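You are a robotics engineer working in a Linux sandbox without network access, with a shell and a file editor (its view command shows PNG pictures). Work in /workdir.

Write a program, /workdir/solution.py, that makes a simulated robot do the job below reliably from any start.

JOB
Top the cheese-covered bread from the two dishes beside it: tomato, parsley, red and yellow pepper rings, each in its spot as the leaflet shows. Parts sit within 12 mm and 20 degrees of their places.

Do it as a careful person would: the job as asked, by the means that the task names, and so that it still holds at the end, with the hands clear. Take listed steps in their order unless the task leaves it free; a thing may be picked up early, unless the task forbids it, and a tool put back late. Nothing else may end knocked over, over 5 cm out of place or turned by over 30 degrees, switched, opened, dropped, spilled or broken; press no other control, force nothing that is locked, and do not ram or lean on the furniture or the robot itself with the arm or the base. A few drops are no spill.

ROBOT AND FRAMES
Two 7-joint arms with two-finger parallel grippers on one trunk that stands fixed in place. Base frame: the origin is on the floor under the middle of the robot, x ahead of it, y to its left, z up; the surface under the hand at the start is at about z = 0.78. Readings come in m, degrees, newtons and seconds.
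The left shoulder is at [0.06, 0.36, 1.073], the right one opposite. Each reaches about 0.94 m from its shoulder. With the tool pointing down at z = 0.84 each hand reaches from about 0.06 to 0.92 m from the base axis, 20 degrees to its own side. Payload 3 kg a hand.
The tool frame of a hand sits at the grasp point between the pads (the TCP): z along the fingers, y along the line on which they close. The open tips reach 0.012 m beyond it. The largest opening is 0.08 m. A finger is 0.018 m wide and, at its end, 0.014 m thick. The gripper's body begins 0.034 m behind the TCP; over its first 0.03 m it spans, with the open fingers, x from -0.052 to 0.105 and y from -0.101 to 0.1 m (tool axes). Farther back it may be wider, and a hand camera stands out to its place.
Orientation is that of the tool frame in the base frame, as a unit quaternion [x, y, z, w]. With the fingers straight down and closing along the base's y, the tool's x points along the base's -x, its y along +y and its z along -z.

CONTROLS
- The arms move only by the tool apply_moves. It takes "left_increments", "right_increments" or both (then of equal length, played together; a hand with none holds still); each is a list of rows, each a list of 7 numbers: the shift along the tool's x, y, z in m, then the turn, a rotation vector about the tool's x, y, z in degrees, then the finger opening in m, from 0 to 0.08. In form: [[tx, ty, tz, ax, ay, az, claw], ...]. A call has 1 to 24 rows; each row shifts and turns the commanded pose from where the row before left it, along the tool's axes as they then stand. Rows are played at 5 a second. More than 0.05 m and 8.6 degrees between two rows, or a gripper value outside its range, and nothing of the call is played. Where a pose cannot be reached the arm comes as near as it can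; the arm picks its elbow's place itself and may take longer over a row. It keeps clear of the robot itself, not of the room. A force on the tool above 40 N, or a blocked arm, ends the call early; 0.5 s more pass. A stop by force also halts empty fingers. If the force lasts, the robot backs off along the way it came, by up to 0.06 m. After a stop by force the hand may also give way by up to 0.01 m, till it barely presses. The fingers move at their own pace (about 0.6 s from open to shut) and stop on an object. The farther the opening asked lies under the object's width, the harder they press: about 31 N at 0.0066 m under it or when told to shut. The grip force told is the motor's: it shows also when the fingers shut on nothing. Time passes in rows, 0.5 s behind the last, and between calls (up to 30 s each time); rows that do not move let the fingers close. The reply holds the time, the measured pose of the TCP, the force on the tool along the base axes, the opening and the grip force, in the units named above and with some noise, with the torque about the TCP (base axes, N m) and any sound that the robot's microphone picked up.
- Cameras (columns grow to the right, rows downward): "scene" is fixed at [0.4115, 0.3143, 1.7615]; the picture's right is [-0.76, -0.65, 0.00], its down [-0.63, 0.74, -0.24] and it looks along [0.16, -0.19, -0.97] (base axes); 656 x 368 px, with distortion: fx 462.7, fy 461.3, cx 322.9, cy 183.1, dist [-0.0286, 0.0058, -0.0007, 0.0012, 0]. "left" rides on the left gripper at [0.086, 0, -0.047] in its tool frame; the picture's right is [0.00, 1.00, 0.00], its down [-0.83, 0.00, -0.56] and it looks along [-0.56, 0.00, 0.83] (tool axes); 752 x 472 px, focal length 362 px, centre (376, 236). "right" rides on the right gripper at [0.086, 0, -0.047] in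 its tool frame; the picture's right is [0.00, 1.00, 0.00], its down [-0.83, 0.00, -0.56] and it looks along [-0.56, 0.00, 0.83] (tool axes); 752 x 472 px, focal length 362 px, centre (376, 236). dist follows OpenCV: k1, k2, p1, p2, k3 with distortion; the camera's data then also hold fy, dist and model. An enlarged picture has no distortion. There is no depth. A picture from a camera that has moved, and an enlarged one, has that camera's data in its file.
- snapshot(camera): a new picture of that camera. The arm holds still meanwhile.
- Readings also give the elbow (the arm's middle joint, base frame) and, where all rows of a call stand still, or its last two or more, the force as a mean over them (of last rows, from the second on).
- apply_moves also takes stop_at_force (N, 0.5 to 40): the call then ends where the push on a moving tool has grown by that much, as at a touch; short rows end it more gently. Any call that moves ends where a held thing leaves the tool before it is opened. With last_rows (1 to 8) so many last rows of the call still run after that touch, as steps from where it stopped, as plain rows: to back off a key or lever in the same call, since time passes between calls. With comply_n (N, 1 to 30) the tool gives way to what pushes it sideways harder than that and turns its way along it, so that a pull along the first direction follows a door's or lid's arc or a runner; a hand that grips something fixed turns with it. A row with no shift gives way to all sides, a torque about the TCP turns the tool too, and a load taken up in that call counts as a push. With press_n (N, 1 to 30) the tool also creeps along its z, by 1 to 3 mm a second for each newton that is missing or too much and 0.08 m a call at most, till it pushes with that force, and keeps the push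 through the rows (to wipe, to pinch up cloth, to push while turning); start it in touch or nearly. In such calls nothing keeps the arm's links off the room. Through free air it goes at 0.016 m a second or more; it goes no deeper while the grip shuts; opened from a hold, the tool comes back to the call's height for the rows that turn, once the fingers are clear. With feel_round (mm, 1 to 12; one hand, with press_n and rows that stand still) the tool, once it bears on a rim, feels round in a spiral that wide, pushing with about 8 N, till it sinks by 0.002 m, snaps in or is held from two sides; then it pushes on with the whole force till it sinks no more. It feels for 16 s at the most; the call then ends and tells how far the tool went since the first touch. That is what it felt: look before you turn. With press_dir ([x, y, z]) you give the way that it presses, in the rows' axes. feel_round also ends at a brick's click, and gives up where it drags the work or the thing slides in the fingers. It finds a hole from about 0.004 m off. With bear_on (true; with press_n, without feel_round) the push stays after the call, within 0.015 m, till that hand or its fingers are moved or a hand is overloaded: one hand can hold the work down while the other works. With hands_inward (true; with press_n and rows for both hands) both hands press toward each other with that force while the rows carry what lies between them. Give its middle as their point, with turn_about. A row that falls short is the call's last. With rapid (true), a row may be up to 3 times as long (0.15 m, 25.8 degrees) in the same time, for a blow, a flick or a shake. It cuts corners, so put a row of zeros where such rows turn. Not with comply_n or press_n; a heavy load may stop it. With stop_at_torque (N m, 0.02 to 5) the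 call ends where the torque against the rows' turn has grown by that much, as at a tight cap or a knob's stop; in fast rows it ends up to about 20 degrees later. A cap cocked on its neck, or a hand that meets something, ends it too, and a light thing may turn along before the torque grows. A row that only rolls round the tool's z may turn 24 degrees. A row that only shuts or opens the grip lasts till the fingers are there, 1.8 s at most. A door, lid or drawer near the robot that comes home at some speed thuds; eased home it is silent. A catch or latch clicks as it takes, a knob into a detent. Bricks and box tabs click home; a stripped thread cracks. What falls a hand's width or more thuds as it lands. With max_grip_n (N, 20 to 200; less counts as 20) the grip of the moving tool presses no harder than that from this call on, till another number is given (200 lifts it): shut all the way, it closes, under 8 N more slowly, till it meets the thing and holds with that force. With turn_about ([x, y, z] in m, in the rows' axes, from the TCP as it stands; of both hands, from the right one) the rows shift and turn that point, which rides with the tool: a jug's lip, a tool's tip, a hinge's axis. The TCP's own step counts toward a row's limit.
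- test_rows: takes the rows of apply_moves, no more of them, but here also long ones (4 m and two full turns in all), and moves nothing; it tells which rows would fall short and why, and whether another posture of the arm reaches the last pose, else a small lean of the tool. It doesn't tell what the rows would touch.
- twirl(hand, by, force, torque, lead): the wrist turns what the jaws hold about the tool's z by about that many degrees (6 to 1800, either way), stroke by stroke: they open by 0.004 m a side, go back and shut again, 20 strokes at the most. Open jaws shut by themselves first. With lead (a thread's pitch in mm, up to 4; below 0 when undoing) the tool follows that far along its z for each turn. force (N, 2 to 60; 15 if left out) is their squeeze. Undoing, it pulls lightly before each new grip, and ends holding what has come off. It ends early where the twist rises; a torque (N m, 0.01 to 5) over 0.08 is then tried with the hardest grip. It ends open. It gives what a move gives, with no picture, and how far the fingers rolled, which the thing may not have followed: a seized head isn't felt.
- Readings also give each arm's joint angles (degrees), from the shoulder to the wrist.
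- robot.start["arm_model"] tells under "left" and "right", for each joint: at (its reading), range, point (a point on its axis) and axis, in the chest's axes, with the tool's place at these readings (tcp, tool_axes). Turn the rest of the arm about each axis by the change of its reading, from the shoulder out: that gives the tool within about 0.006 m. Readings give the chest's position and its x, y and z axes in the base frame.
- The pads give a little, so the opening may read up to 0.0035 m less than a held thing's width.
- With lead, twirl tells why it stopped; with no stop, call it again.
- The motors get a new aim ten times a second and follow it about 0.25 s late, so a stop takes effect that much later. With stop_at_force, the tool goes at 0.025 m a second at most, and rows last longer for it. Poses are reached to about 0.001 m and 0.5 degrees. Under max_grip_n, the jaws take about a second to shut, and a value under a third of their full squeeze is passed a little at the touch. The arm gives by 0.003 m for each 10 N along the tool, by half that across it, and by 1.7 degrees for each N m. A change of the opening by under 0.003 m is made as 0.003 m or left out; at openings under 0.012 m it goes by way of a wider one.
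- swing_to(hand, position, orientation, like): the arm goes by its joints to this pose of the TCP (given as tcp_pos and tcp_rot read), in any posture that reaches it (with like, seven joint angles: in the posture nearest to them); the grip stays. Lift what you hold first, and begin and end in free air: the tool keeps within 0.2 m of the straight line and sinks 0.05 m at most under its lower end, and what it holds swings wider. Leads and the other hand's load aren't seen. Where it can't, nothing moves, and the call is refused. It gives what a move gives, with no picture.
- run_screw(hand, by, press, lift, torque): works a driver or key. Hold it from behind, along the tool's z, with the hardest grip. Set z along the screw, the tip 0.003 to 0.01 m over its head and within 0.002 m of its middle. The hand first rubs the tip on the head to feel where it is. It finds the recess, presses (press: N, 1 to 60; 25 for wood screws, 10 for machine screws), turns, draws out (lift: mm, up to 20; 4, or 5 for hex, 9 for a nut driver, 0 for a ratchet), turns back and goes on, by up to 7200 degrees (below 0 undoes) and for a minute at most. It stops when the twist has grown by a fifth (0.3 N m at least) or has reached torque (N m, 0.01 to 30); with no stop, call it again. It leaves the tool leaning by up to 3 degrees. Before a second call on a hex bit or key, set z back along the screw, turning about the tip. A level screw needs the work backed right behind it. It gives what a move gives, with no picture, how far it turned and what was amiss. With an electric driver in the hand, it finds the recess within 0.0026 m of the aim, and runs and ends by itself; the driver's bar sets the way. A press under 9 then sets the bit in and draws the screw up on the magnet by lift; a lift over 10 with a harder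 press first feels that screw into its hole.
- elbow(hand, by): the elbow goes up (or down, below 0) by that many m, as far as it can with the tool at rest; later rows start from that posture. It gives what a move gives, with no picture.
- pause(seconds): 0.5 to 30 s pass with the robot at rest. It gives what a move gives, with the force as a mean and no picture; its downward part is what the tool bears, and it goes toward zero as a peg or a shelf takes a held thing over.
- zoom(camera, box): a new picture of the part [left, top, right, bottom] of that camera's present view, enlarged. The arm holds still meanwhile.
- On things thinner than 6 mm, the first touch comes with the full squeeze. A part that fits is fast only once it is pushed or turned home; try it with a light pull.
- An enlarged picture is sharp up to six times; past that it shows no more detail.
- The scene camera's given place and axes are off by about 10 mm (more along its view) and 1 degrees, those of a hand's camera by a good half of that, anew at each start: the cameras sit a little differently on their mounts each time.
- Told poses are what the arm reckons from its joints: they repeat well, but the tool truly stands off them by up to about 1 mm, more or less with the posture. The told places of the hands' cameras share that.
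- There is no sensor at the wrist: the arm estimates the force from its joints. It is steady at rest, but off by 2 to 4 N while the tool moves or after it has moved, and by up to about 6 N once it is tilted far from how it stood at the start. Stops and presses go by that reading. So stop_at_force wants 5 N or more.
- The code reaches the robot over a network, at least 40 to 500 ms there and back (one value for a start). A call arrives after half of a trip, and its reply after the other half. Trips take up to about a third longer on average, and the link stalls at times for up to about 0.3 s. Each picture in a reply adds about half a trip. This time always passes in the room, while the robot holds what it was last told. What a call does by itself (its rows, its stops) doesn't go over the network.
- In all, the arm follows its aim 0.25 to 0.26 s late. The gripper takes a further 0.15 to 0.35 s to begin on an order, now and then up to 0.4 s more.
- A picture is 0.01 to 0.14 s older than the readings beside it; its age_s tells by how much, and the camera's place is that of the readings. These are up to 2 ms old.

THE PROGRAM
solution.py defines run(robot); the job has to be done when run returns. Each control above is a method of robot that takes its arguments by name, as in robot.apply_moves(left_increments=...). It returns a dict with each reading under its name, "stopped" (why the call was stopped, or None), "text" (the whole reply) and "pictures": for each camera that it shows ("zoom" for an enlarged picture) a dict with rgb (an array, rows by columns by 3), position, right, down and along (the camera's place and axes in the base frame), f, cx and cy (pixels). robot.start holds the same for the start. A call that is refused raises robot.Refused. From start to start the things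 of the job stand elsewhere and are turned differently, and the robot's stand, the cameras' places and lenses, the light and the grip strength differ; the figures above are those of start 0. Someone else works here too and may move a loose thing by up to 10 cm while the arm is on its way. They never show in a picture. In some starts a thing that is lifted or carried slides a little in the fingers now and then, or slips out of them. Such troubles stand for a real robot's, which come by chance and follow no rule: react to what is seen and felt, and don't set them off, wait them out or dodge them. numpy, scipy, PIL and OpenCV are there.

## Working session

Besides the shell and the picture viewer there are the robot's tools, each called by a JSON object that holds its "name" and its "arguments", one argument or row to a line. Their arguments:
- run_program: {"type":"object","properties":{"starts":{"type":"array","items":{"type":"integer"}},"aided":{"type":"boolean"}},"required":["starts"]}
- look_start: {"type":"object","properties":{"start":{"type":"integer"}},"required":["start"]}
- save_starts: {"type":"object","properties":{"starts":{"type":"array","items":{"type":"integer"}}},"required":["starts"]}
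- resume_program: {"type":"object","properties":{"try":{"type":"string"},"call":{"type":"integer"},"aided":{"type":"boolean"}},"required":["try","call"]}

Start 0 reads:
clock: 0.0
left_tcp_pos: [0.4741, 0.2449, 1.0601]
left_tcp_rot: [0.0, 1.0, 0.0, 0.0]
left_ft_force: [0.0, 0.0, 0.0]
left_torque: [0.0, 0.0, 0.0]
left_finger_gap: 0.0799
left_grip_force: 0.1
left_joint angles: [9.3, -19.7, 5.9, 141.3, 2.4, 58.4, 13.6]
left_elbow: [0.0291, 0.356, 1.3981]
right_tcp_pos: [0.5491, -0.2174, 1.1371]
right_tcp_rot: [0.0, 1.0, 0.0, -0.001]
right_ft_force: [0.0, 0.0, 0.0]
right_torque: [0.0, 0.0, 0.0]
right_finger_gap: 0.0799
right_grip_force: 0.2
right_joint angles: [10.5, -8.9, 5.4, 118.8, 0.9, 70.2, 15.6]
right_elbow: [0.09, -0.346, 1.398]
chest position: [-0.0, -0.0001, 1.0729]
chest axes: [[1.0, 0.0, 0.0], [0.0, 1.0, 0.0], [0.0, 0.0, 1.0]]
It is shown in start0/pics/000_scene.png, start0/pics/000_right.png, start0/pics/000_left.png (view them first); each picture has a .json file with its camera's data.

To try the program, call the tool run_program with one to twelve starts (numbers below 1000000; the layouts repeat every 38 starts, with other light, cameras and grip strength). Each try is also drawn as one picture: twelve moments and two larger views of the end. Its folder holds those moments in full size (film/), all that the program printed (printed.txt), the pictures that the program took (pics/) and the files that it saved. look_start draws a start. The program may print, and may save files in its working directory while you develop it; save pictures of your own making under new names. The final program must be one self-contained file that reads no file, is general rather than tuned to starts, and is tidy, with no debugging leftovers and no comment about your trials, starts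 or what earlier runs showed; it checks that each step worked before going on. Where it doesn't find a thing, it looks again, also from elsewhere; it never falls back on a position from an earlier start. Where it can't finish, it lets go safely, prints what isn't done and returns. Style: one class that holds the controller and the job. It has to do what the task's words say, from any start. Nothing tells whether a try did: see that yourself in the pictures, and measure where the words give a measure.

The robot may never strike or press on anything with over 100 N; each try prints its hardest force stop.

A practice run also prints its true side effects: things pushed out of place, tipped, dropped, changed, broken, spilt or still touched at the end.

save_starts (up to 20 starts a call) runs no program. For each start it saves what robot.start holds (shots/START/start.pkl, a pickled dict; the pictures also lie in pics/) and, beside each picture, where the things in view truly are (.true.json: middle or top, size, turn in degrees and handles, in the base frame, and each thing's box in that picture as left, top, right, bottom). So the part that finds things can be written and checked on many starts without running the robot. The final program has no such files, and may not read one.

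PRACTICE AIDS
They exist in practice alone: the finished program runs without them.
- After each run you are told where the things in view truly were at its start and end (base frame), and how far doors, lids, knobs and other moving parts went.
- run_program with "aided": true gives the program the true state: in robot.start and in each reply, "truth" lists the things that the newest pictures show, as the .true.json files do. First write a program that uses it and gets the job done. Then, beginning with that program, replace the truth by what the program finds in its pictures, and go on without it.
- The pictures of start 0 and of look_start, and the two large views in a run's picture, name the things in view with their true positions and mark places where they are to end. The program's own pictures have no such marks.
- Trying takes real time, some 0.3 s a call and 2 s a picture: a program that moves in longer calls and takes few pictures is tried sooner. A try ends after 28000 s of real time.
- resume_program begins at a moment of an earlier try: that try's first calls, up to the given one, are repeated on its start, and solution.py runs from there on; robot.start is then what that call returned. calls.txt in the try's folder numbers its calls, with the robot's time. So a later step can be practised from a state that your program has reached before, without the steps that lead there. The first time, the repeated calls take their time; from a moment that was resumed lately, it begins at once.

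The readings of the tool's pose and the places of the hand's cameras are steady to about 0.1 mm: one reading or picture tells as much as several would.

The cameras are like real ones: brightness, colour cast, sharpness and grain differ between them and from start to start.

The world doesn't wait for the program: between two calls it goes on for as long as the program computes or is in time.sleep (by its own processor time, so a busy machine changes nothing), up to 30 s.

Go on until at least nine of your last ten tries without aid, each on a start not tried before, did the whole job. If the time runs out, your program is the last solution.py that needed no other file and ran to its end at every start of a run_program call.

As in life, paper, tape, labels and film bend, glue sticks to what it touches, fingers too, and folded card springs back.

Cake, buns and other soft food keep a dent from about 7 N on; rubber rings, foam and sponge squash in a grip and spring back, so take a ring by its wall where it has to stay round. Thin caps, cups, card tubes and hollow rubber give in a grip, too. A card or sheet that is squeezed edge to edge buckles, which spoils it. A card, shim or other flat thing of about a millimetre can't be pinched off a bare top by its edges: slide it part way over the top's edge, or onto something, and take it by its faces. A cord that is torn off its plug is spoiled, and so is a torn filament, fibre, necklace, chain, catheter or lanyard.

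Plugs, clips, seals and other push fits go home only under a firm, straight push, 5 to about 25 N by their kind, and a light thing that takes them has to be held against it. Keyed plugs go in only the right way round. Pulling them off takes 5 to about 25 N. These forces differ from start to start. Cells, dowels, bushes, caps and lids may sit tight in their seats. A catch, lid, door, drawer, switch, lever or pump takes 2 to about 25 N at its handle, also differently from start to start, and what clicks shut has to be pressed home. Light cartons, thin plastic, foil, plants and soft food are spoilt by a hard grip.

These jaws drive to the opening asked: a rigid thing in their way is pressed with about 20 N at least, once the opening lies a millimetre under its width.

```bash
cd /workdir; ls -laR . | head -50; for f in start0/pics/*.json; do echo $f; cat $f; echo; done; nproc; python3 -c "import cv2, numpy, scipy; print(cv2.__version__, numpy.__version__, scipy.__version__)"
```

```text
.:
total 16
drwxr-xr-x  4 agent agent 4096 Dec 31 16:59 .
drwxr-xr-x 22 root  root  4096 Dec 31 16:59 ..
drwxr-xr-x  2 agent agent 4096 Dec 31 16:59 pics
drwxr-xr-x  3 agent agent 4096 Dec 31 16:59 start0

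./pics:
total 8
drwxr-xr-x 2 agent agent 4096 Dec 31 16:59 .
drwxr-xr-x 4 agent agent 4096 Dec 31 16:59 ..

./start0:
total 12
drwxr-xr-x 3 agent agent 4096 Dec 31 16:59 .
drwxr-xr-x 4 agent agent 4096 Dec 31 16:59 ..
drwxr-xr-x 2 agent agent 4096 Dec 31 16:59 pics

./start0/pics:
total 1452
drwxr-xr-x 2 agent agent   4096 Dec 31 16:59 .
drwxr-xr-x 3 agent agent   4096 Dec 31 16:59 ..
-rw-r--r-- 1 agent agent    197 Jan  1  1970 000_left.json
-rw-r--r-- 1 agent agent 498198 Jan  1  1970 000_left.png
-rw-r--r-- 1 agent agent    198 Jan  1  1970 000_right.json
-rw-r--r-- 1 agent agent 597052 Jan  1  1970 000_right.png
-rw-r--r-- 1 agent agent    278 Jan  1  1970 000_scene.json
-rw-r--r-- 1 agent agent 364737 Jan  1  1970 000_scene.png
start0/pics/000_left.json
{"position": [0.3884, 0.2446, 1.1075], "right": [0.0003, 1.0, -0.0001], "down": [0.8275, -0.0002, 0.5615], "along": [0.5615, -0.0002, -0.8275], "f": 361.6, "cx": 376.0, "cy": 236.0, "age_s": 0.111}
start0/pics/000_right.json
{"position": [0.4637, -0.2184, 1.1842], "right": [0.0012, 1.0, -0.0001], "down": [0.8292, -0.0009, 0.5589], "along": [0.5589, -0.0008, -0.8292], "f": 361.6, "cx": 376.0, "cy": 236.0, "age_s": 0.132}
start0/pics/000_scene.json
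{"position": [0.4115, 0.3143, 1.7615], "right": [-0.7609, -0.6489, 0.0], "down": [-0.6292, 0.7378, -0.2442], "along": [0.1585, -0.1858, -0.9697], "f": 462.7, "cx": 322.9, "cy": 183.1, "fy": 461.3, "dist": [-0.0286, 0.0058, -0.0007, 0.0012, 0], "model": "radial", "age_s": 0.132}
2
4.12.0 2.3.5 1.16.1
```

View /workdir/start0/pics/000_scene.png

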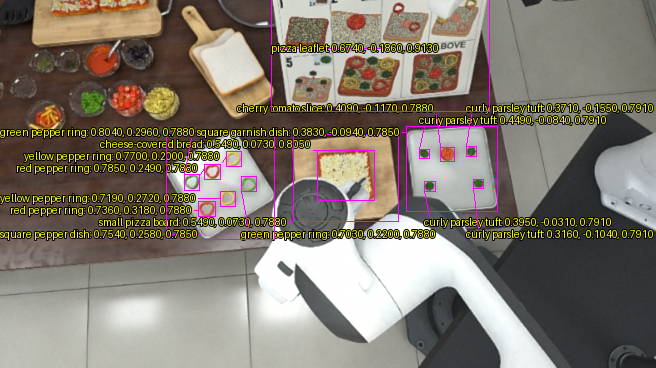

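View /workdir/start0/pics/000_right.png

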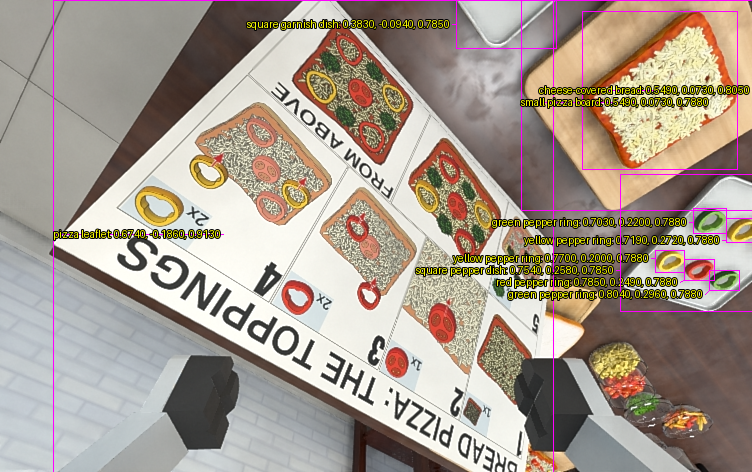

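View /workdir/start0/pics/000_left.png

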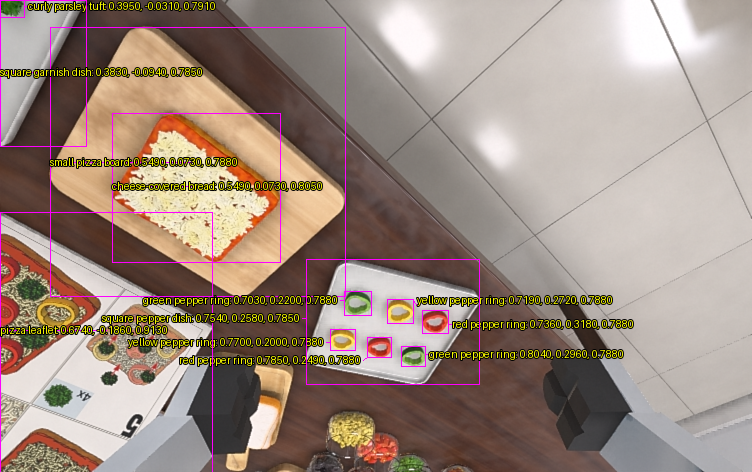

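{"name": "save_starts", "arguments": {
  "starts": [0,1,2,3,4,5,6,7,8,9,10,11,12,13,14,15,16,17,18,19]
}}

```text
shots/0: start.pkl, pics/000_scene.true.json, pics/000_right.true.json, pics/000_left.true.json
shots/1: start.pkl, pics/000_scene.true.json, pics/000_right.true.json, pics/000_left.true.json
shots/2: start.pkl, pics/000_scene.true.json, pics/000_right.true.json, pics/000_left.true.json
shots/3: start.pkl, pics/000_scene.true.json, pics/000_right.true.json, pics/000_left.true.json
shots/4: start.pkl, pics/000_scene.true.json, pics/000_right.true.json, pics/000_left.true.json
shots/5: start.pkl, pics/000_scene.true.json, pics/000_right.true.json, pics/000_left.true.json
shots/6: start.pkl, pics/000_scene.true.json, pics/000_right.true.json, pics/000_left.true.json
shots/7: start.pkl, pics/000_scene.true.json, pics/000_right.true.json, pics/000_left.true.json
shots/8: start.pkl, pics/000_scene.true.json, pics/000_right.true.json, pics/000_left.true.json
shots/9: start.pkl, pics/000_scene.true.json, pics/000_right.true.json, pics/000_left.true.json
shots/10: start.pkl, pics/000_scene.true.json, pics/000_right.true.json, pics/000_left.true.json
shots/11: start.pkl, pics/000_scene.true.json, pics/000_right.true.json, pics/000_left.true.json
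shots/12: start.pkl, pics/000_scene.true.json, pics/000_right.true.json, pics/000_left.true.json
shots/13: start.pkl, pics/000_scene.true.json, pics/000_right.true.json, pics/000_left.true.json
shots/14: start.pkl, pics/000_scene.true.json, pics/000_right.true.json, pics/000_left.true.json
shots/15: start.pkl, pics/000_scene.true.json, pics/000_right.true.json, pics/000_left.true.json
shots/16: start.pkl, pics/000_scene.true.json, pics/000_right.true.json, pics/000_left.true.json
shots/17: start.pkl, pics/000_scene.true.json, pics/000_right.true.json, pics/000_left.true.json
shots/18: start.pkl, pics/000_scene.true.json, pics/000_right.true.json, pics/000_left.true.json
shots/19: start.pkl, pics/000_scene.true.json, pics/000_right.true.json, pics/000_left.true.json
```

```bash
cd /workdir; ls -R shots/0; cat shots/0/pics/000_scene.true.json; echo; python3 -c "
import pickle
s=pickle.load(open('shots/0/start.pkl','rb'))
for k,v in s.items():
    if k=='pictures':
        for c,p in v.items(): print(c,{a:(b.shape if hasattr(b,'shape') else b) for a,b in p.items()})
    else: print(k,':',v)
"
```

```text
shots/0:
pics
start.pkl

shots/0/pics:
000_left.json
000_left.png
000_left.true.json
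000_right.json
000_right.png
000_right.true.json
000_scene.json
000_scene.png
000_scene.true.json
{"time_s": 0.0, "things": [{"name": "red pepper ring", "centre": [0.736, 0.318, 0.788], "size": [0.032, 0.032, 0.009], "yaw": -104.0, "tilt": 0, "foot_top_z": [0.784, 0.793], "box": [198, 201, 215, 216]}, {"name": "red pepper ring", "centre": [0.785, 0.249, 0.788], "size": [0.032, 0.032, 0.009], "yaw": 142.0, "tilt": 0, "foot_top_z": [0.784, 0.793], "box": [204, 164, 220, 179]}, {"name": "yellow pepper ring", "centre": [0.77, 0.2, 0.788], "size": [0.032, 0.032, 0.009], "yaw": 98.0, "tilt": 0, "foot_top_z": [0.784, 0.793], "box": [226, 151, 241, 166]}, {"name": "yellow pepper ring", "centre": [0.719, 0.272, 0.788], "size": [0.032, 0.032, 0.009], "yaw": -33.0, "tilt": 0, "foot_top_z": [0.784, 0.793], "box": [220, 191, 235, 206]}, {"name": "curly parsley tuft", "centre": [0.395, -0.031, 0.791], "size": [0.023, 0.02, 0.014], "yaw": -85.0, "tilt": 0, "foot_top_z": [0.784, 0.798], "box": [424, 181, 435, 191]}, {"name": "curly parsley tuft", "centre": [0.316, -0.104, 0.791], "size": [0.023, 0.02, 0.014], "yaw": -143.0, "tilt": 0, "foot_top_z": [0.784, 0.798], "box": [473, 179, 483, 188]}, {"name": "curly parsley tuft", "centre": [0.449, -0.084, 0.791], "size": [0.023, 0.02, 0.014], "yaw": -175.0, "tilt": 0, "foot_top_z": [0.784, 0.798], "box": [419, 149, 429, 158]}, {"name": "curly parsley tuft", "centre": [0.371, -0.155, 0.791], "size": [0.023, 0.02, 0.014], "yaw": 111.0, "tilt": 0, "foot_top_z": [0.784, 0.798], "box": [466, 146, 476, 156]}, {"name": "cherry tomato slice", "centre": [0.409, -0.117, 0.788], "size": [0.031, 0.031, 0.009], "yaw": -156.0, "tilt": 0, "foot_top_z": [0.784, 0.793], "box": [440, 147, 454, 161]}, {"name": "pizza leaflet", "centre": [0.674, -0.186, 0.913],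 "size": [0.42, 0.193, 0.265], "yaw": -134.0, "tilt": 0, "foot_top_z": [0.78, 1.045], "box": [271, -10, 489, 111]}, {"name": "cheese-covered bread", "centre": [0.549, 0.073, 0.805], "size": [0.117, 0.113, 0.018], "yaw": -135.0, "tilt": 0, "foot_top_z": [0.796, 0.814], "box": [317, 150, 374, 200]}, {"name": "small pizza board", "centre": [0.549, 0.073, 0.788], "size": [0.218, 0.188, 0.016], "yaw": -135.0, "tilt": 0, "foot_top_z": [0.78, 0.796], "box": [293, 134, 398, 221]}, {"name": "green pepper ring", "centre": [0.703, 0.22, 0.788], "size": [0.032, 0.032, 0.009], "yaw": -155.0, "tilt": 0, "foot_top_z": [0.784, 0.793], "box": [241, 176, 256, 191]}, {"name": "square pepper dish", "centre": [0.754, 0.258, 0.785], "size": [0.18, 0.19, 0.011], "yaw": -108.0, "tilt": 0, "foot_top_z": [0.78, 0.791], "box": [166, 131, 274, 239]}, {"name": "square garnish dish", "centre": [0.383, -0.094, 0.785], "size": [0.18, 0.19, 0.011], "yaw": -136.0, "tilt": 0, "foot_top_z": [0.78, 0.791], "box": [406, 126, 497, 211]}, {"name": "green pepper ring", "centre": [0.804, 0.296, 0.788], "size": [0.032, 0.032, 0.009], "yaw": 154.0, "tilt": 0, "foot_top_z": [0.784, 0.793], "box": [184, 174, 199, 190]}]}
stopped : None
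text : clock: 0.0
left_tcp_pos: [0.4741, 0.2449, 1.0601]
left_tcp_rot: [0.0, 1.0, 0.0, 0.0]
left_ft_force: [0.0, 0.0, 0.0]
left_torque: [0.0, 0.0, 0.0]
left_finger_gap: 0.0799
left_grip_force: 0.1
left_joint angles: [9.3, -19.7, 5.9, 141.3, 2.4, 58.4, 13.6]
left_elbow: [0.0291, 0.356, 1.3981]
right_tcp_pos: [0.5491, -0.2174, 1.1371]
right_tcp_rot: [0.0, 1.0, 0.0, -0.001]
right_ft_force: [0.0, 0.0, 0.0]
right_torque: [0.0, 0.0, 0.0]
right_finger_gap: 0.0799
right_grip_force: 0.2
right_joint angles: [10.5, -8.9, 5.4, 118.8, 0.9, 70.2, 15.6]
right_elbow: [0.09, -0.346, 1.398]
chest position: [-0.0, -0.0001, 1.0729]
chest axes: [[1.0, 0.0, 0.0], [0.0, 1.0, 0.0], [0.0, 0.0, 1.0]]
clock : 0.0
left_tcp_pos : [0.4741, 0.2449, 1.0601]
left_tcp_rot : [0.0, 1.0, 0.0, 0.0]
left_ft_force : [0.0, 0.0, 0.0]
left_torque : [0.0, 0.0, 0.0]
left_finger_gap : 0.0799
left_grip_force : 0.1
left_joint angles : [9.3, -19.7, 5.9, 141.3, 2.4, 58.4, 13.6]
left_elbow : [0.0291, 0.356, 1.3981]
right_tcp_pos : [0.5491, -0.2174, 1.1371]
right_tcp_rot : [0.0, 1.0, 0.0, -0.001]
right_ft_force : [0.0, 0.0, 0.0]
right_torque : [0.0, 0.0, 0.0]
right_finger_gap : 0.0799
right_grip_force : 0.2
right_joint angles : [10.5, -8.9, 5.4, 118.8, 0.9, 70.2, 15.6]
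right_elbow : [0.09, -0.346, 1.398]
chest position : [-0.0, -0.0001, 1.0729]
chest axes : [[1.0, 0.0, 0.0], [0.0, 1.0, 0.0], [0.0, 0.0, 1.0]]
scene {'position': (3,), 'right': (3,), 'down': (3,), 'along': (3,), 'f': 462.7, 'cx': 322.9, 'cy': 183.1, 'fy': 461.3, 'dist': (5,), 'model': 'radial', 'age_s': 0.132, 'rgb': (368, 656, 3)}
right {'position': (3,), 'right': (3,), 'down': (3,), 'along': (3,), 'f': 361.6, 'cx': 376.0, 'cy': 236.0, 'age_s': 0.132, 'rgb': (472, 752, 3)}
left {'position': (3,), 'right': (3,), 'down': (3,), 'along': (3,), 'f': 361.6, 'cx': 376.0, 'cy': 236.0, 'age_s': 0.111, 'rgb': (472, 752, 3)}
arm_model : {'left': {'at': [9.28, -19.75, 5.95, 141.27, 2.36, 58.38, 13.64], 'range': [[-164.0, 164.0], [-99.0, 99.0], [-164.0, 164.0], [6.0, 174.0], [-164.0, 164.0], [-33.0, 179.0], [-209.0, 119.0]], 'point': [[0.06, 0.36, 0.0], [0.06, 0.36, 0.0], [-0.0454, 0.3772, 0.2974], [0.0295, 0.3563, 0.3251], [0.3885, 0.2657, 0.1941], [0.3885, 0.2657, 0.1941], [0.474, 0.2449, 0.0872]], 'axis': [[0.0, 0.0, -1.0], [0.1613, 0.9869, 0.0], [0.3334, -0.0545, -0.9412], [0.2567, 0.9659, 0.035], [-0.8277, 0.201, 0.524], [0.2359, 0.9718, 0.0], [-0.0004, 0.0001, 1.0]], 'slides': [False, False, False, False, False, False, False], 'tcp': [0.4741, 0.2449, -0.0128], 'tool_axes': [[-1.0, 0.0002, -0.0004], [0.0002, 1.0, -0.0001], [0.0004, -0.0001, -1.0]]}, 'right': {'at': [10.54, -8.88, 5.38, 118.81, 0.91, 70.17, 15.58], 'range': [[-164.0, 164.0], [-99.0, 99.0], [-164.0, 164.0], [6.0, 174.0], [-164.0, 164.0], [-33.0, 179.0], [-209.0, 119.0]], 'point': [[0.06, -0.36, 0.0], [0.06, -0.36, 0.0], [0.0121, -0.3689, 0.3122], [0.0904, -0.3465, 0.3249], [0.4649, -0.2409, 0.2713], [0.4649, -0.2409, 0.2713], [0.5495, -0.2174, 0.1641]], 'axis': [[0.0, 0.0, 1.0], [-0.1829, 0.9831, 0.0], [-0.1517, -0.0282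, 0.988], [-0.2731, 0.9619, -0.0145], [0.9055, 0.252, -0.3415], [-0.2679, 0.9634, 0.0004], [-0.0025, -0.0002, -1.0]], 'slides': [False, False, False, False, False, False, False], 'tcp': [0.5492, -0.2174, 0.0641], 'tool_axes': [[-1.0, 0.0007, 0.0025], [0.0007, 1.0, -0.0002], [-0.0025, -0.0002, -1.0]]}}
```

{"name": "save_starts", "arguments": {
  "starts": [20,21,22,23,24,25]
}}

```text
shots/20: start.pkl, pics/000_scene.true.json, pics/000_right.true.json, pics/000_left.true.json
shots/21: start.pkl, pics/000_scene.true.json, pics/000_right.true.json, pics/000_left.true.json
shots/22: start.pkl, pics/000_scene.true.json, pics/000_right.true.json, pics/000_left.true.json
shots/23: start.pkl, pics/000_scene.true.json, pics/000_right.true.json, pics/000_left.true.json
shots/24: start.pkl, pics/000_scene.true.json, pics/000_right.true.json, pics/000_left.true.json
shots/25: start.pkl, pics/000_scene.true.json, pics/000_right.true.json, pics/000_left.true.json
```

```bash
cd /workdir; mkdir -p dev; cat > dev/mont.py <<'E'
import cv2, numpy as np, sys
def mont(files, cols, out, scale=1.0, labels=None):
    ims=[]
    for i,f in enumerate(files):
        im=cv2.imread(f) if isinstance(f,str) else f.copy()
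        if scale!=1: im=cv2.resize(im,None,fx=scale,fy=scale,interpolation=cv2.INTER_AREA if scale<1 else cv2.INTER_CUBIC)
        if labels: cv2.putText(im,str(labels[i]),(5,22),0,0.7,(255,0,255),2)
        ims.append(im)
    h=max(i.shape[0] for i in ims); w=max(i.shape[1] for i in ims)
    rows=(len(ims)+cols-1)//cols
    M=np.zeros((rows*h,cols*w,3),np.uint8)
    for i,im in enumerate(ims):
        M[(i//cols)*h:(i//cols)*h+im.shape[0],(i%cols)*w:(i%cols)*w+im.shape[1]]=im
    cv2.imwrite(out,M)
E
cd dev; python3 -c "
from mont import *
for k,r in enumerate([range(0,12),range(12,26)]):
    mont([f'../shots/{i}/pics/000_scene.png' for i in r],3,f'scene{k}.png',1,list(r))
"
python3 - <<'E'
import json,pickle
for i in range(26):
    t=json.load(open(f'/workdir/shots/{i}/pics/000_scene.true.json'))['things']
    s=pickle.load(open(f'/workdir/shots/{i}/start.pkl','rb'))
    d={}
    for x in t: d.setdefault(x['name'],[]).append(x)
    print(i,' | '.join(f"{n.split()[1][:6]} {d[n][0]['centre']} {d[n][0]['yaw']}" for n in ['pizza leaflet','cheese-covered bread','square pepper dish','square garnish dish'] if n in d), len(t))
    print('     ',s['left_tcp_pos'],s['right_tcp_pos'],s['pictures']['scene']['position'],s['pictures']['scene']['rgb'].shape, s['pictures']['left']['f'],s['chest position'], d['cheese-covered bread'][0]['size'] if 'cheese-covered bread' in d else None)
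E
```

```text
0 leafle [0.674, -0.186, 0.913] -134.0 | bread [0.549, 0.073, 0.805] -135.0 | pepper [0.754, 0.258, 0.785] -108.0 | garnis [0.383, -0.094, 0.785] -136.0 16
      [0.4741, 0.2449, 1.0601] [0.5491, -0.2174, 1.1371] [0.4115 0.3143 1.7615] (368, 656, 3) 361.6 [-0.0, -0.0001, 1.0729] [0.117, 0.113, 0.018]
1 leafle [0.737, -0.263, 0.913] -134.0 | bread [0.62, 0.002, 0.805] -135.0 | pepper [0.808, 0.127, 0.785] -132.0 | garnis [0.458, -0.173, 0.785] -136.0 15
      [0.5408, 0.2001, 1.1021] [0.5499, -0.3375, 1.086] [0.483  0.1852 1.7674] (368, 656, 3) 361.6 [-0.0, 0.0, 1.0729] [0.117, 0.113, 0.018]
2 leafle [0.692, -0.345, 0.913] -136.0 | bread [0.585, -0.104, 0.805] -135.0 | garnis [0.415, -0.278, 0.785] -141.0 13
      [0.4236, 0.5708, 1.061] [0.5124, -0.343, 1.0517] [0.1842 0.0738 1.8777] (368, 656, 3) 361.6 [0.0, -0.0001, 1.073] [0.117, 0.113, 0.018]
3 leafle [0.634, -0.396, 0.913] -134.0 | bread [0.549, -0.139, 0.805] -135.0 | garnis [0.387, -0.297, 0.785] -141.0 13
      [0.4351, 0.5493, 1.1213] [0.4012, -0.344, 1.0428] [0.3035 0.2957 1.8864] (368, 656, 3) 361.6 [0.0, -0.0001, 1.073] [0.117, 0.113, 0.018]
4 leafle [0.687, -0.251, 0.913] -137.0 | bread [0.62, 0.002, 0.805] -135.0 | pepper [0.806, 0.154, 0.785] -130.0 | garnis [0.453, -0.158, 0.785] -138.0 16
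      [0.6073, 0.1865, 1.1338] [0.5947, -0.2501, 1.099] [0.8311 0.9945 1.5823] (368, 656, 3) 361.6 [-0.0, -0.0, 1.0729] [0.117, 0.113, 0.018]
5 leafle [0.707, -0.174, 0.913] -135.0 | bread [0.62, 0.073, 0.805] -135.0 | pepper [0.815, 0.277, 0.785] -142.0 | garnis [0.434, -0.084, 0.785] -132.0 16
      [0.5139, 0.3176, 1.0396] [0.5336, -0.1686, 1.1311] [0.4112 0.2786 1.7681] (368, 656, 3) 361.6 [0.0, 0.0002, 1.0728] [0.117, 0.113, 0.018]
6 leafle [0.636, -0.403, 0.913] -141.0 | bread [0.549, -0.139, 0.805] -135.0 | pepper [0.725, 0.012, 0.785] -131.0 | garnis [0.374, -0.306, 0.785] -144.0 16
      [0.543, 0.038, 1.0659] [0.51, -0.4169, 1.0787] [ 0.019  -0.2191  1.6155] (368, 656, 3) 361.6 [-0.0001, 0.0, 1.073] [0.117, 0.113, 0.018]
7 leafle [0.654, -0.277, 0.913] -134.0 | bread [0.549, 0.002, 0.805] -135.0 | pepper [0.74, 0.188, 0.785] -143.0 | garnis [0.391, -0.184, 0.785] -140.0 16
      [0.6026, 0.2821, 1.1014] [0.5136, -0.2626, 1.1173] [0.2525 0.0769 1.7543] (368, 656, 3) 361.6 [0.0001, -0.0, 1.0728] [0.117, 0.113, 0.018]
8 leafle [0.59, 0.294, 0.913] -91.0 | bread [0.337, 0.39, 0.805] -90.0 | pepper [0.332, 0.644, 0.785] -97.0 | garnis [0.319, 0.147, 0.785] -95.0 16
      [0.3665, 0.4974, 1.0902] [0.5768, 0.0125, 1.0559] [-0.0043  0.3511  1.8014] (368, 656, 3) 361.6 [0.0001, -0.0001, 1.0731] [0.117, 0.113, 0.018]
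9 leafle [0.621, 0.195, 0.913] -92.0 | bread [0.387, 0.29, 0.805] -90.0 | pepper [0.412, 0.572, 0.785] -78.0 | garnis [0.399, 0.065, 0.785] -92.0 16
      [0.4398, 0.5068, 1.1238] [0.485, 0.0011, 1.1224] [-0.0044  0.54    2.0683] (368, 656, 3) 361.6 [0.0001, -0.0001, 1.0729] [0.117, 0.113, 0.018]
10 leafle [0.738, -0.396, 0.913] -132.0 | bread [0.62, -0.139, 0.805] -135.0 | garnis [0.46, -0.307, 0.785] -141.0 13
      [0.4298, 0.5586, 1.1299] [0.4239, -0.3726, 1.0923] [0.4916 0.3705 1.8929] (368, 656, 3) 361.6 [0.0, -0.0001, 1.073] [0.117, 0.113, 0.018]
11 leafle [0.692, -0.384, 0.913] -136.0 | bread [0.585, -0.104, 0.805] -135.0 | garnis [0.441, -0.293, 0.785] -130.0 13
      [0.4231, 0.5709, 1.1165] [0.5199, -0.3381, 1.139] [0.1019 0.1934 1.8576] (368, 656, 3) 361.6 [0.0001, -0.0001, 1.0731] [0.117, 0.113, 0.018]
12 leafle [0.598, 0.284, 0.913] -94.0 | bread [0.337, 0.39, 0.805] -90.0 | pepper [0.362, 0.608, 0.785] -91.0 | garnis [0.346, 0.147, 0.785] -96.0 16
      [0.362, 0.5338, 1.0364] [0.4853, 0.0085, 1.0573] [0.0764 0.2799 1.7777] (368, 656, 3) 361.6 [-0.0001, 0.0, 1.0731] [0.117, 0.113, 0.018]
13 leafle [0.645, -0.27, 0.913] -134.0 | bread [0.549, 0.002, 0.805] -135.0 | pepper [0.758, 0.194, 0.785] -146.0 | garnis [0.395, -0.164, 0.785] -128.0 16
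      [0.5307, 0.2751, 1.0801] [0.586, -0.1971, 1.0568] [0.4719 0.3232 1.7701] (368, 656, 3) 361.6 [0.0, -0.0001, 1.0731] [0.117, 0.113, 0.018]
14 leafle [0.69, -0.243, 0.913] -137.0 | bread [0.585, 0.038, 0.805] -135.0 | pepper [0.762, 0.196, 0.785] -142.0 | garnis [0.437, -0.13, 0.785] -138.0 16
      [0.56, 0.3068, 1.0647] [0.5252, -0.229, 1.135] [0.4673 0.2818 1.7583] (368, 656, 3) 361.6 [-0.0, 0.0, 1.073] [0.117, 0.113, 0.018]
15 leafle [0.645, -0.256, 0.913] -136.0 | bread [0.549, 0.002, 0.805] -135.0 | pepper [0.74, 0.161, 0.785] -135.0 | garnis [0.374, -0.168, 0.785] -141.0 16
      [0.6178, 0.2389, 1.1399] [0.5859, -0.2189, 1.1096] [-0.168  -0.07    1.3971] (368, 656, 3) 361.6 [-0.0001, -0.0, 1.0729] [0.117, 0.113, 0.018]
16 leafle [0.655, -0.229, 0.913] -134.0 | bread [0.585, 0.038, 0.805] -135.0 | pepper [0.767, 0.216, 0.785] -114.0 | garnis [0.412, -0.112, 0.785] -133.0 16
      [0.5359, 0.2482, 1.1236] [0.5343, -0.2256, 1.1104] [0.3569 0.4257 2.0933] (368, 656, 3) 361.6 [-0.0, 0.0001, 1.0732] [0.117, 0.113, 0.018]
17 leafle [0.652, -0.425, 0.913] -133.0 | bread [0.549, -0.139, 0.805] -135.0 | garnis [0.405, -0.309, 0.785] -139.0 13
      [0.435, 0.5491, 1.0719] [0.5509, -0.3699, 1.0978] [0.273  0.0703 1.9147] (368, 656, 3) 361.6 [0.0, 0.0002, 1.0729] [0.117, 0.113, 0.018]
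18 leafle [0.704, -0.258, 0.913] -131.0 | bread [0.62, 0.002, 0.805] -135.0 | pepper [0.783, 0.174, 0.785] -130.0 | garnis [0.458, -0.142, 0.785] -135.0 15
      [0.4663, 0.2283, 1.0712] [0.56, -0.3057, 1.0469] [0.4632 0.2281 1.7684] (368, 656, 3) 361.6 [0.0002, 0.0001, 1.0728] [0.117, 0.113, 0.018]
19 leafle [0.644, -0.266, 0.913] -135.0 | bread [0.585, -0.033, 0.805] -135.0 | pepper [0.785, 0.156, 0.785] -123.0 | garnis [0.409, -0.189, 0.785] -140.0 16
      [0.5434, 0.2047, 1.117] [0.4436, -0.1968, 1.0368] [0.76   0.8224 1.1093] (368, 656, 3) 361.6 [-0.0001, 0.0001, 1.0731] [0.117, 0.113, 0.018]
20 leafle [0.708, -0.299, 0.913] -136.0 | bread [0.585, -0.033, 0.805] -135.0 | pepper [0.782, 0.136, 0.785] -127.0 | garnis [0.422, -0.2, 0.785] -138.0 16
      [0.6183, 0.2031, 1.0793] [0.5343, -0.2221, 1.0718] [ 0.0047 -0.0524  1.5623] (368, 656, 3) 361.6 [0.0001, -0.0, 1.0727] [0.117, 0.113, 0.018]
21 leafle [0.672, -0.32, 0.913] -134.0 | bread [0.585, -0.033, 0.805] -135.0 | pepper [0.745, 0.148, 0.785] -128.0 | garnis [0.437, -0.217, 0.785] -144.0 16
      [0.6422, 0.2109, 1.0871] [0.5037, -0.2401, 1.0657] [-0.0053 -0.0386  1.6105] (368, 656, 3) 361.6 [-0.0001, 0.0001, 1.073] [0.117, 0.113, 0.018]
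22 leafle [0.614, -0.316, 0.913] -132.0 | bread [0.549, -0.068, 0.805] -135.0 | pepper [0.76, 0.11, 0.785] -131.0 | garnis [0.374, -0.23, 0.785] -129.0 15
      [0.5179, 0.1247, 1.1301] [0.4913, -0.3637, 1.0619] [-0.262  -0.0543  1.8487] (368, 656, 3) 361.6 [-0.0001, 0.0001, 1.0731] [0.117, 0.113, 0.018]
23 leafle [0.686, -0.396, 0.913] -133.0 | bread [0.62, -0.139, 0.805] -135.0 | garnis [0.448, -0.308, 0.785] -136.0 13
      [0.4297, 0.559, 1.0461] [0.3987, -0.3419, 1.0527] [0.3754 0.1142 1.9154] (368, 656, 3) 361.6 [-0.0002, -0.0002, 1.0731] [0.117, 0.113, 0.018]
24 leafle [0.701, 0.172, 0.913] -87.0 | bread [0.437, 0.29, 0.805] -90.0 | pepper [0.434, 0.547, 0.785] -90.0 | garnis [0.419, 0.058, 0.785] -93.0 16
      [0.3766, 0.4145, 1.0668] [0.4771, 0.0897, 1.1293] [-0.0217 -0.1826  1.5239] (368, 656, 3) 361.6 [0.0001, 0.0, 1.0729] [0.117, 0.113, 0.018]
25 leafle [0.697, -0.295, 0.913] -139.0 | bread [0.585, -0.033, 0.805] -135.0 | pepper [0.779, 0.126, 0.785] -122.0 | garnis [0.427, -0.219, 0.785] -144.0 16
      [0.6452, 0.1474, 1.1398] [0.48, -0.3215, 1.1406] [-0.2672 -0.1705  1.7951] (368, 656, 3) 361.6 [-0.0, -0.0001, 1.0728] [0.117, 0.113, 0.018]
```

View /workdir/dev/scene0.png

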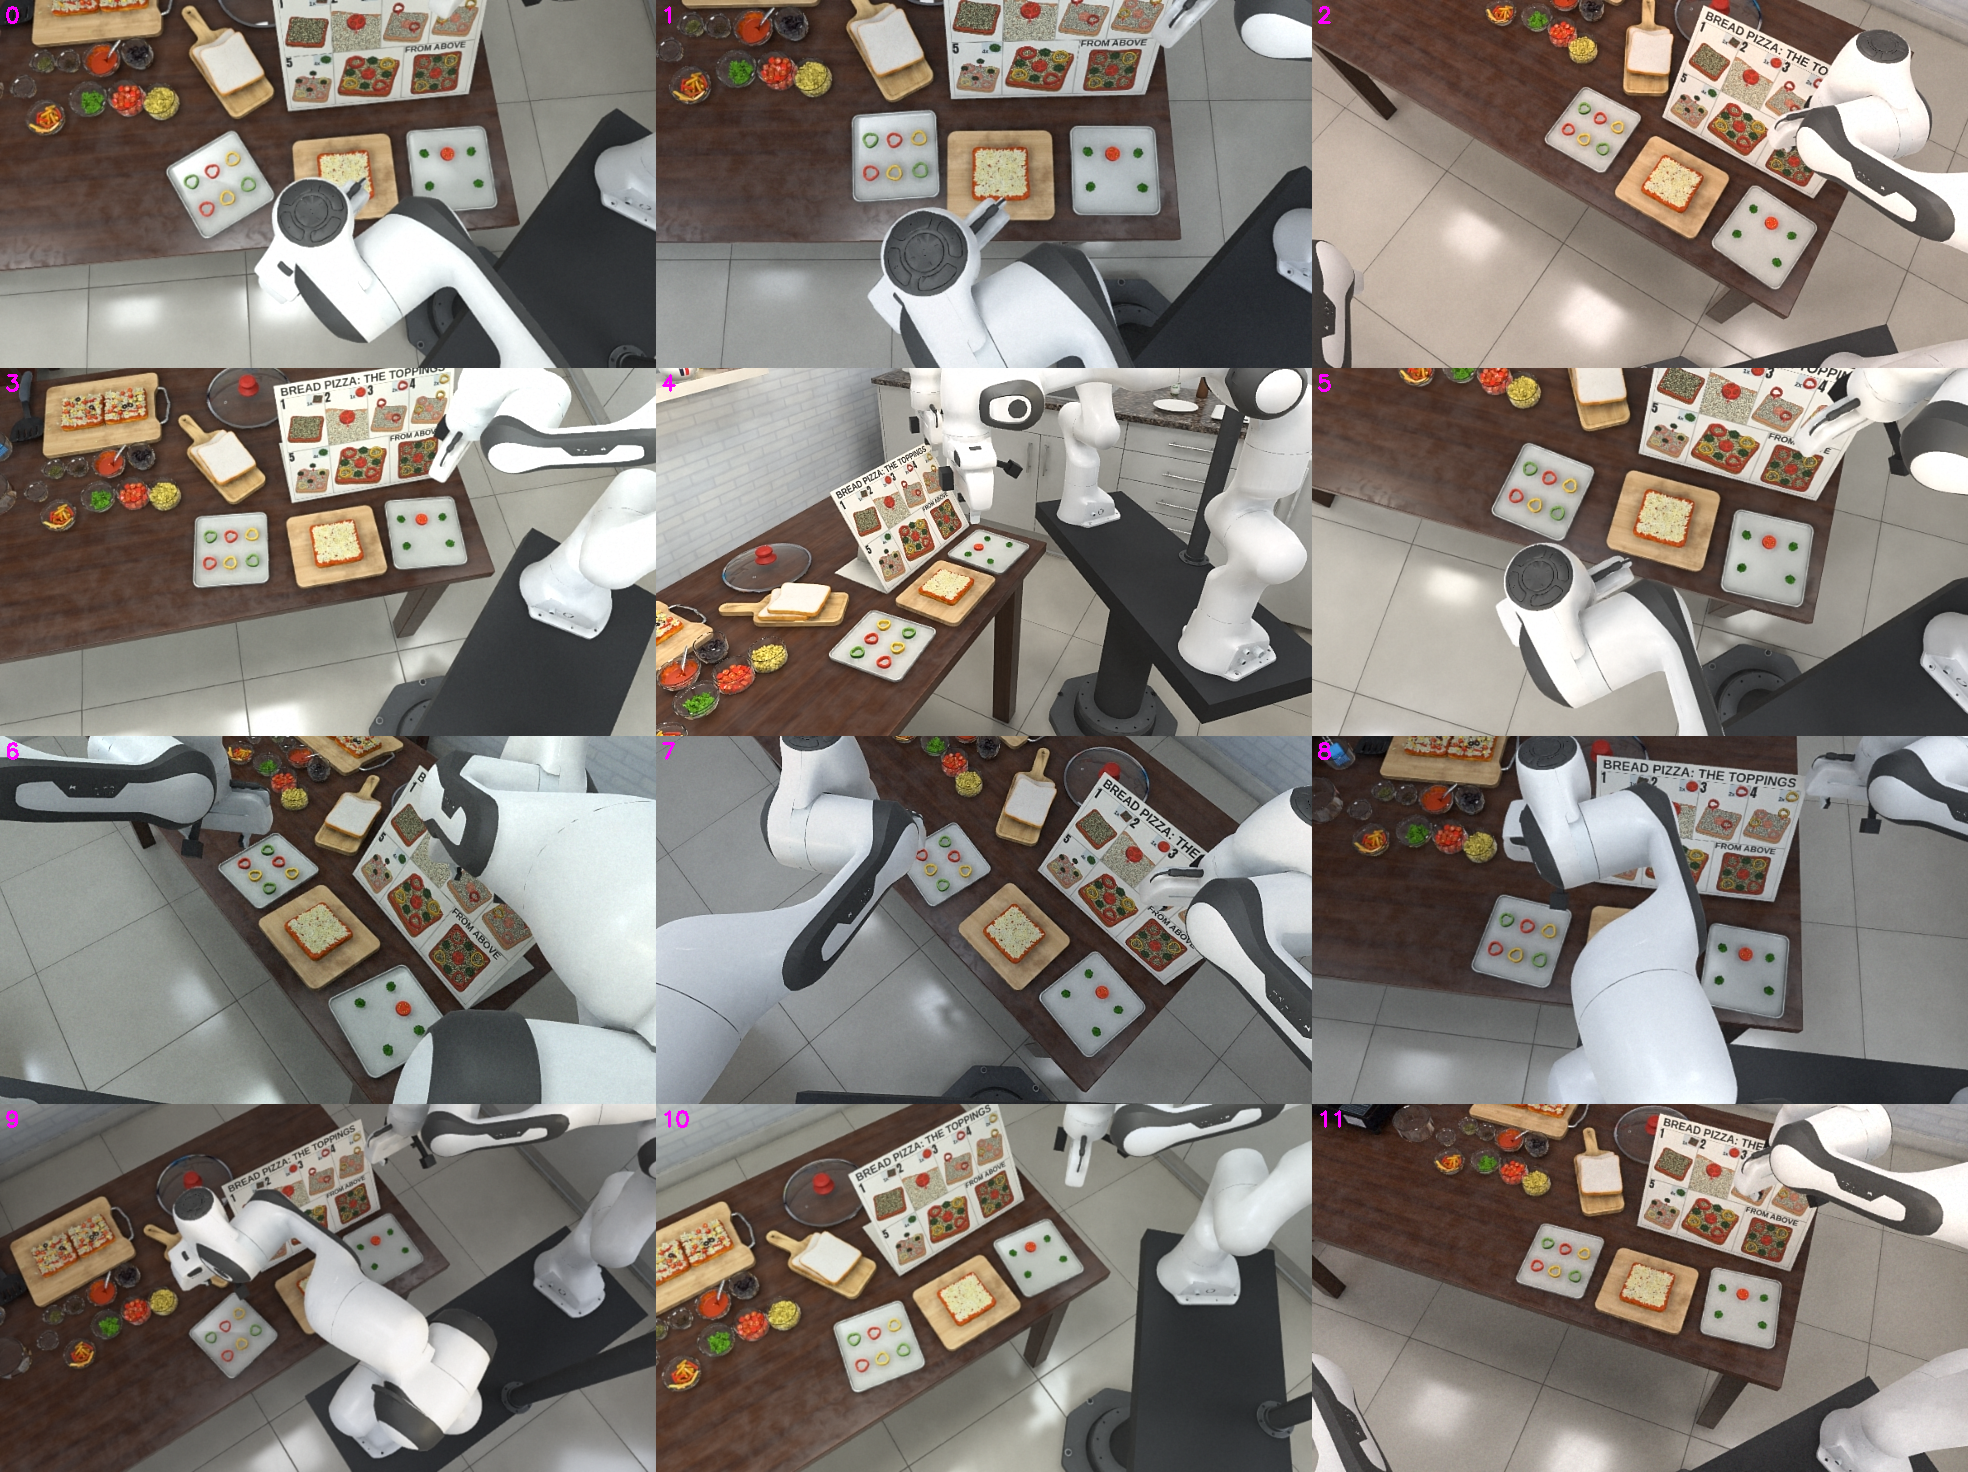

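View /workdir/dev/scene1.png

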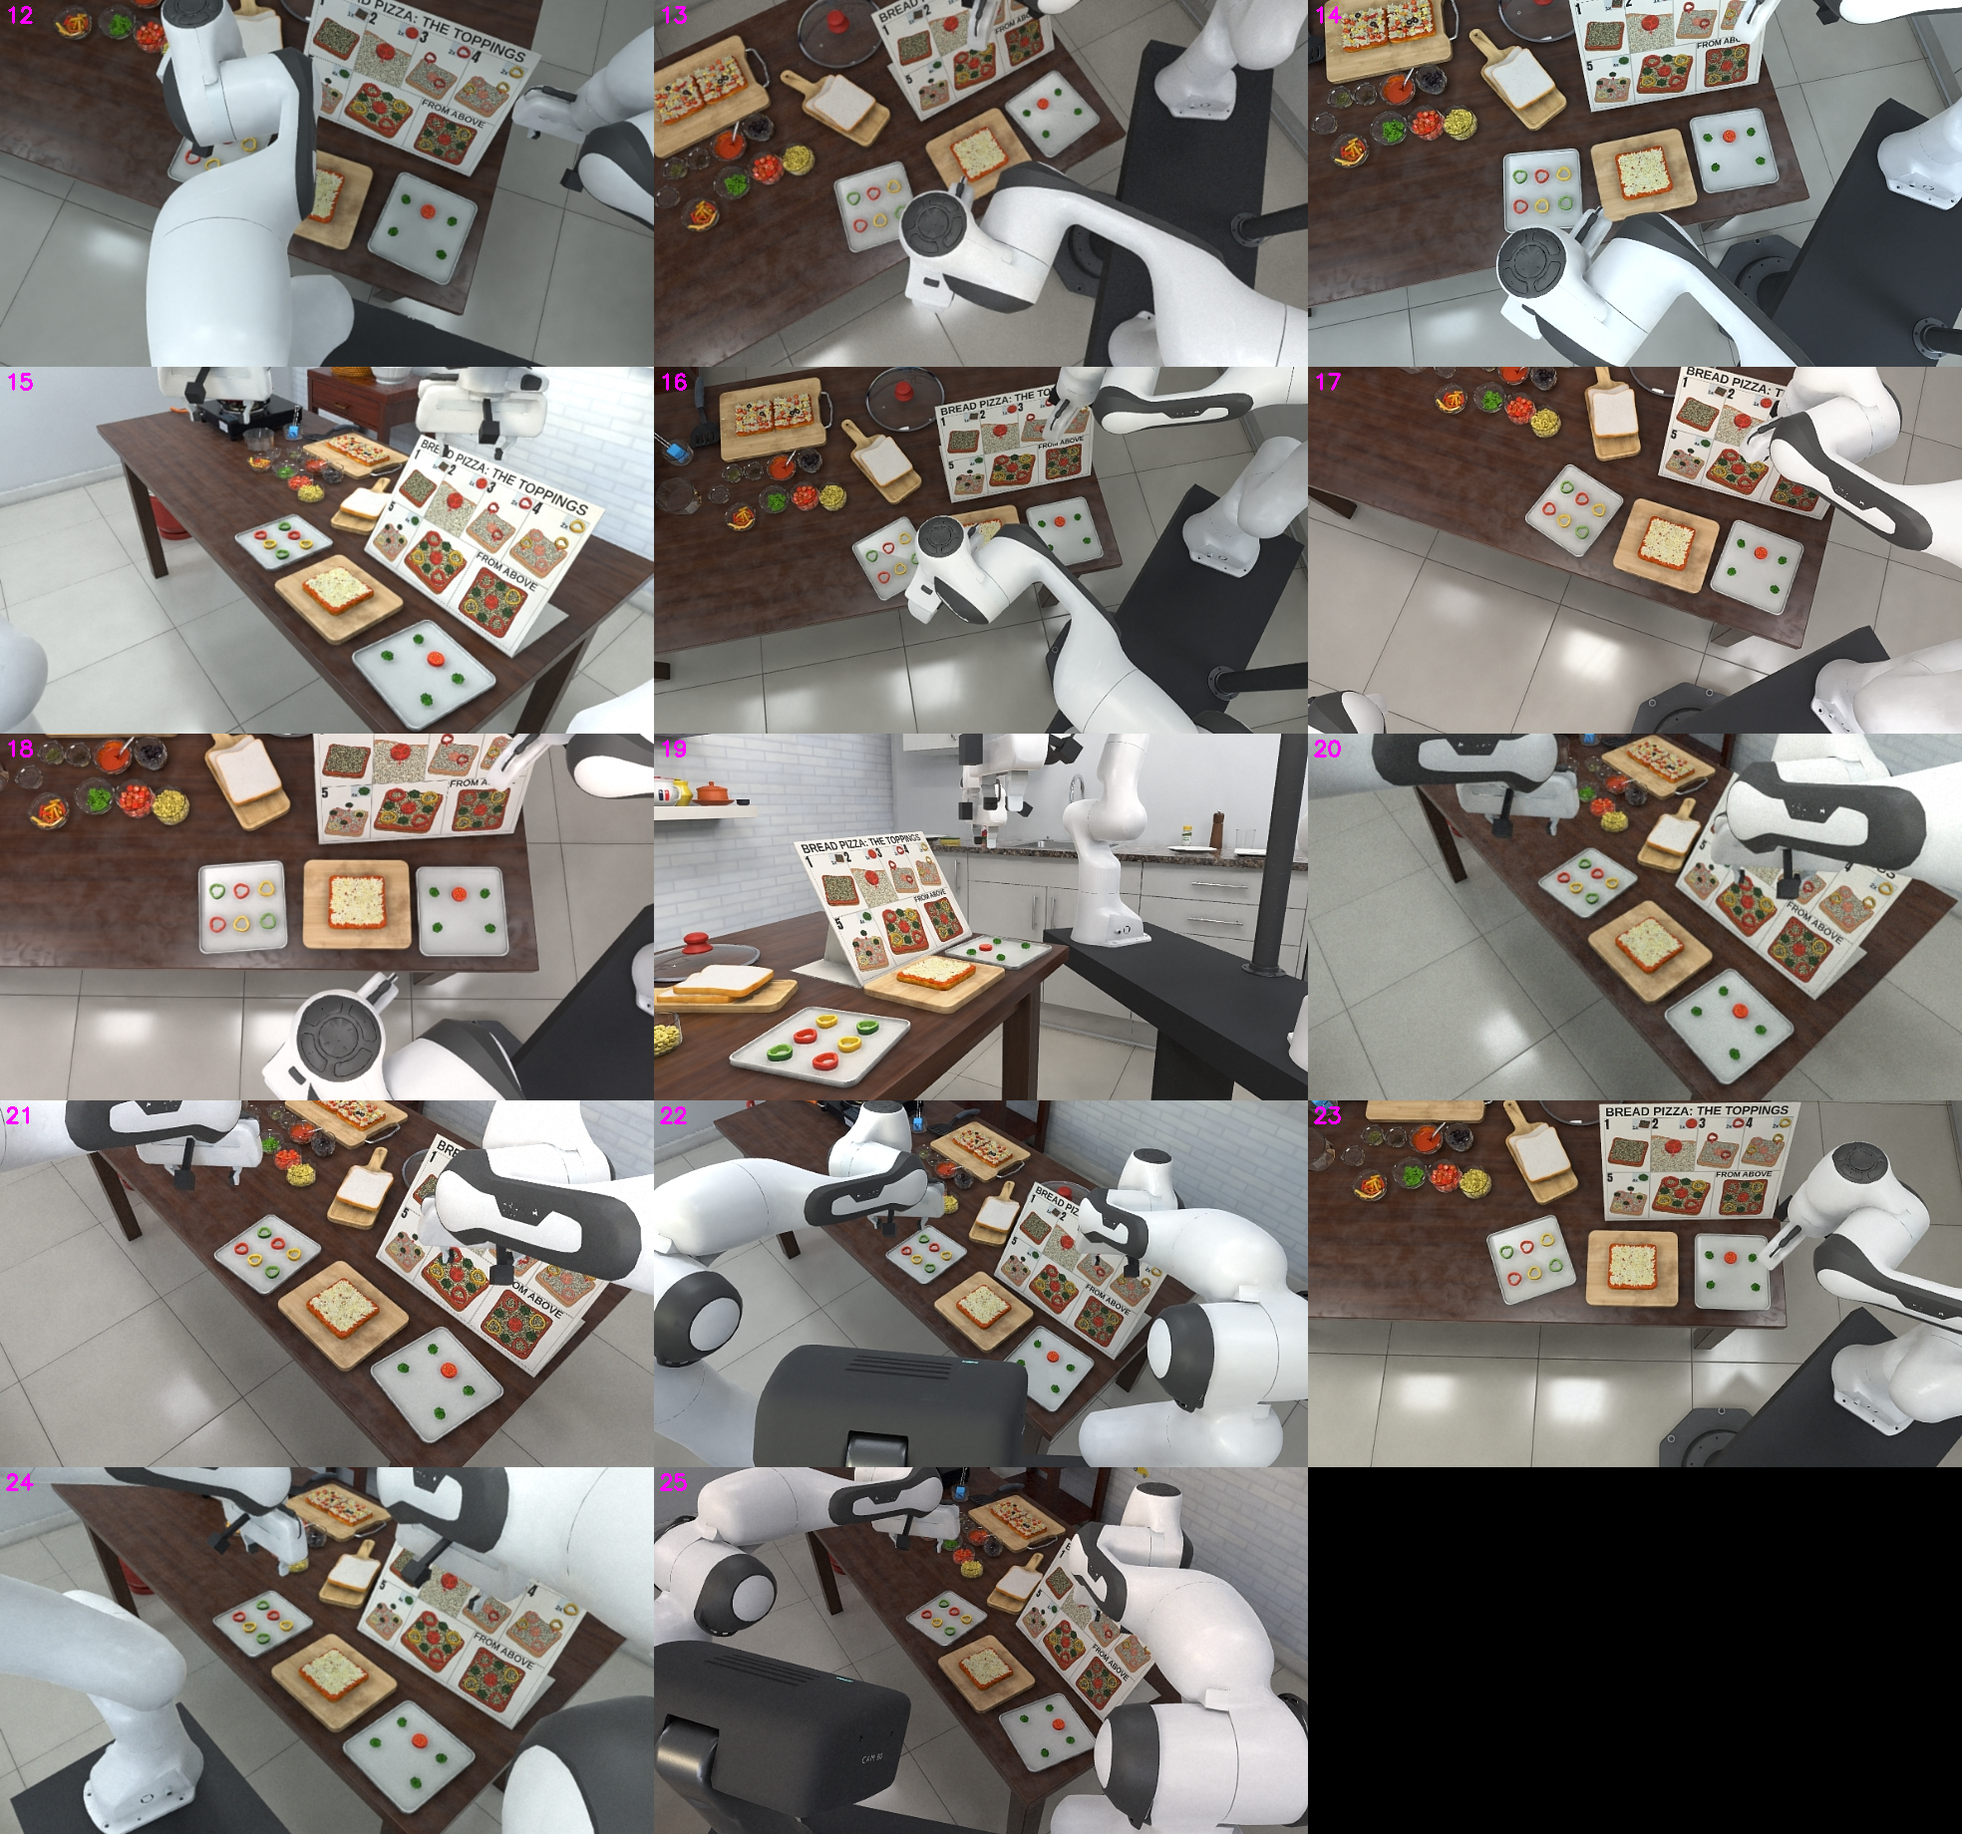

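```bash
cd /workdir; cat > solution.py <<'E'
import numpy as np
def run(robot):
    s=robot.start
    p=s['pictures']['scene']
    t={x['name']:x for x in s['truth']['scene']} if isinstance(s.get('truth'),dict) and 'scene' in s['truth'] else None
    print(type(s.get('truth')))
    print(str(s.get('truth'))[:1500])
    tr=s['truth']
    L=[x for x in (tr if isinstance(tr,list) else tr.get('things',[])) if 'leaflet' in x['name']][0]
    c=np.array(L['centre'])
    d=c-p['position']
    u=p['cx']+p['f']*(d@p['right'])/(d@p['along']); v=p['cy']+p['f']*(d@p['down'])/(d@p['along'])
    w=0.28*p['f']/np.linalg.norm(d)
    r=robot.zoom(camera='scene',box=[int(max(0,u-w)),int(max(0,v-w*.7)),int(min(656,u+w)),int(min(368,v+w*.7))])
    print(r['text']); print({k:(v.shape if hasattr(v,'shape') else v) for k,v in r['pictures']['zoom'].items()})
E
```

```text
(no output)
```

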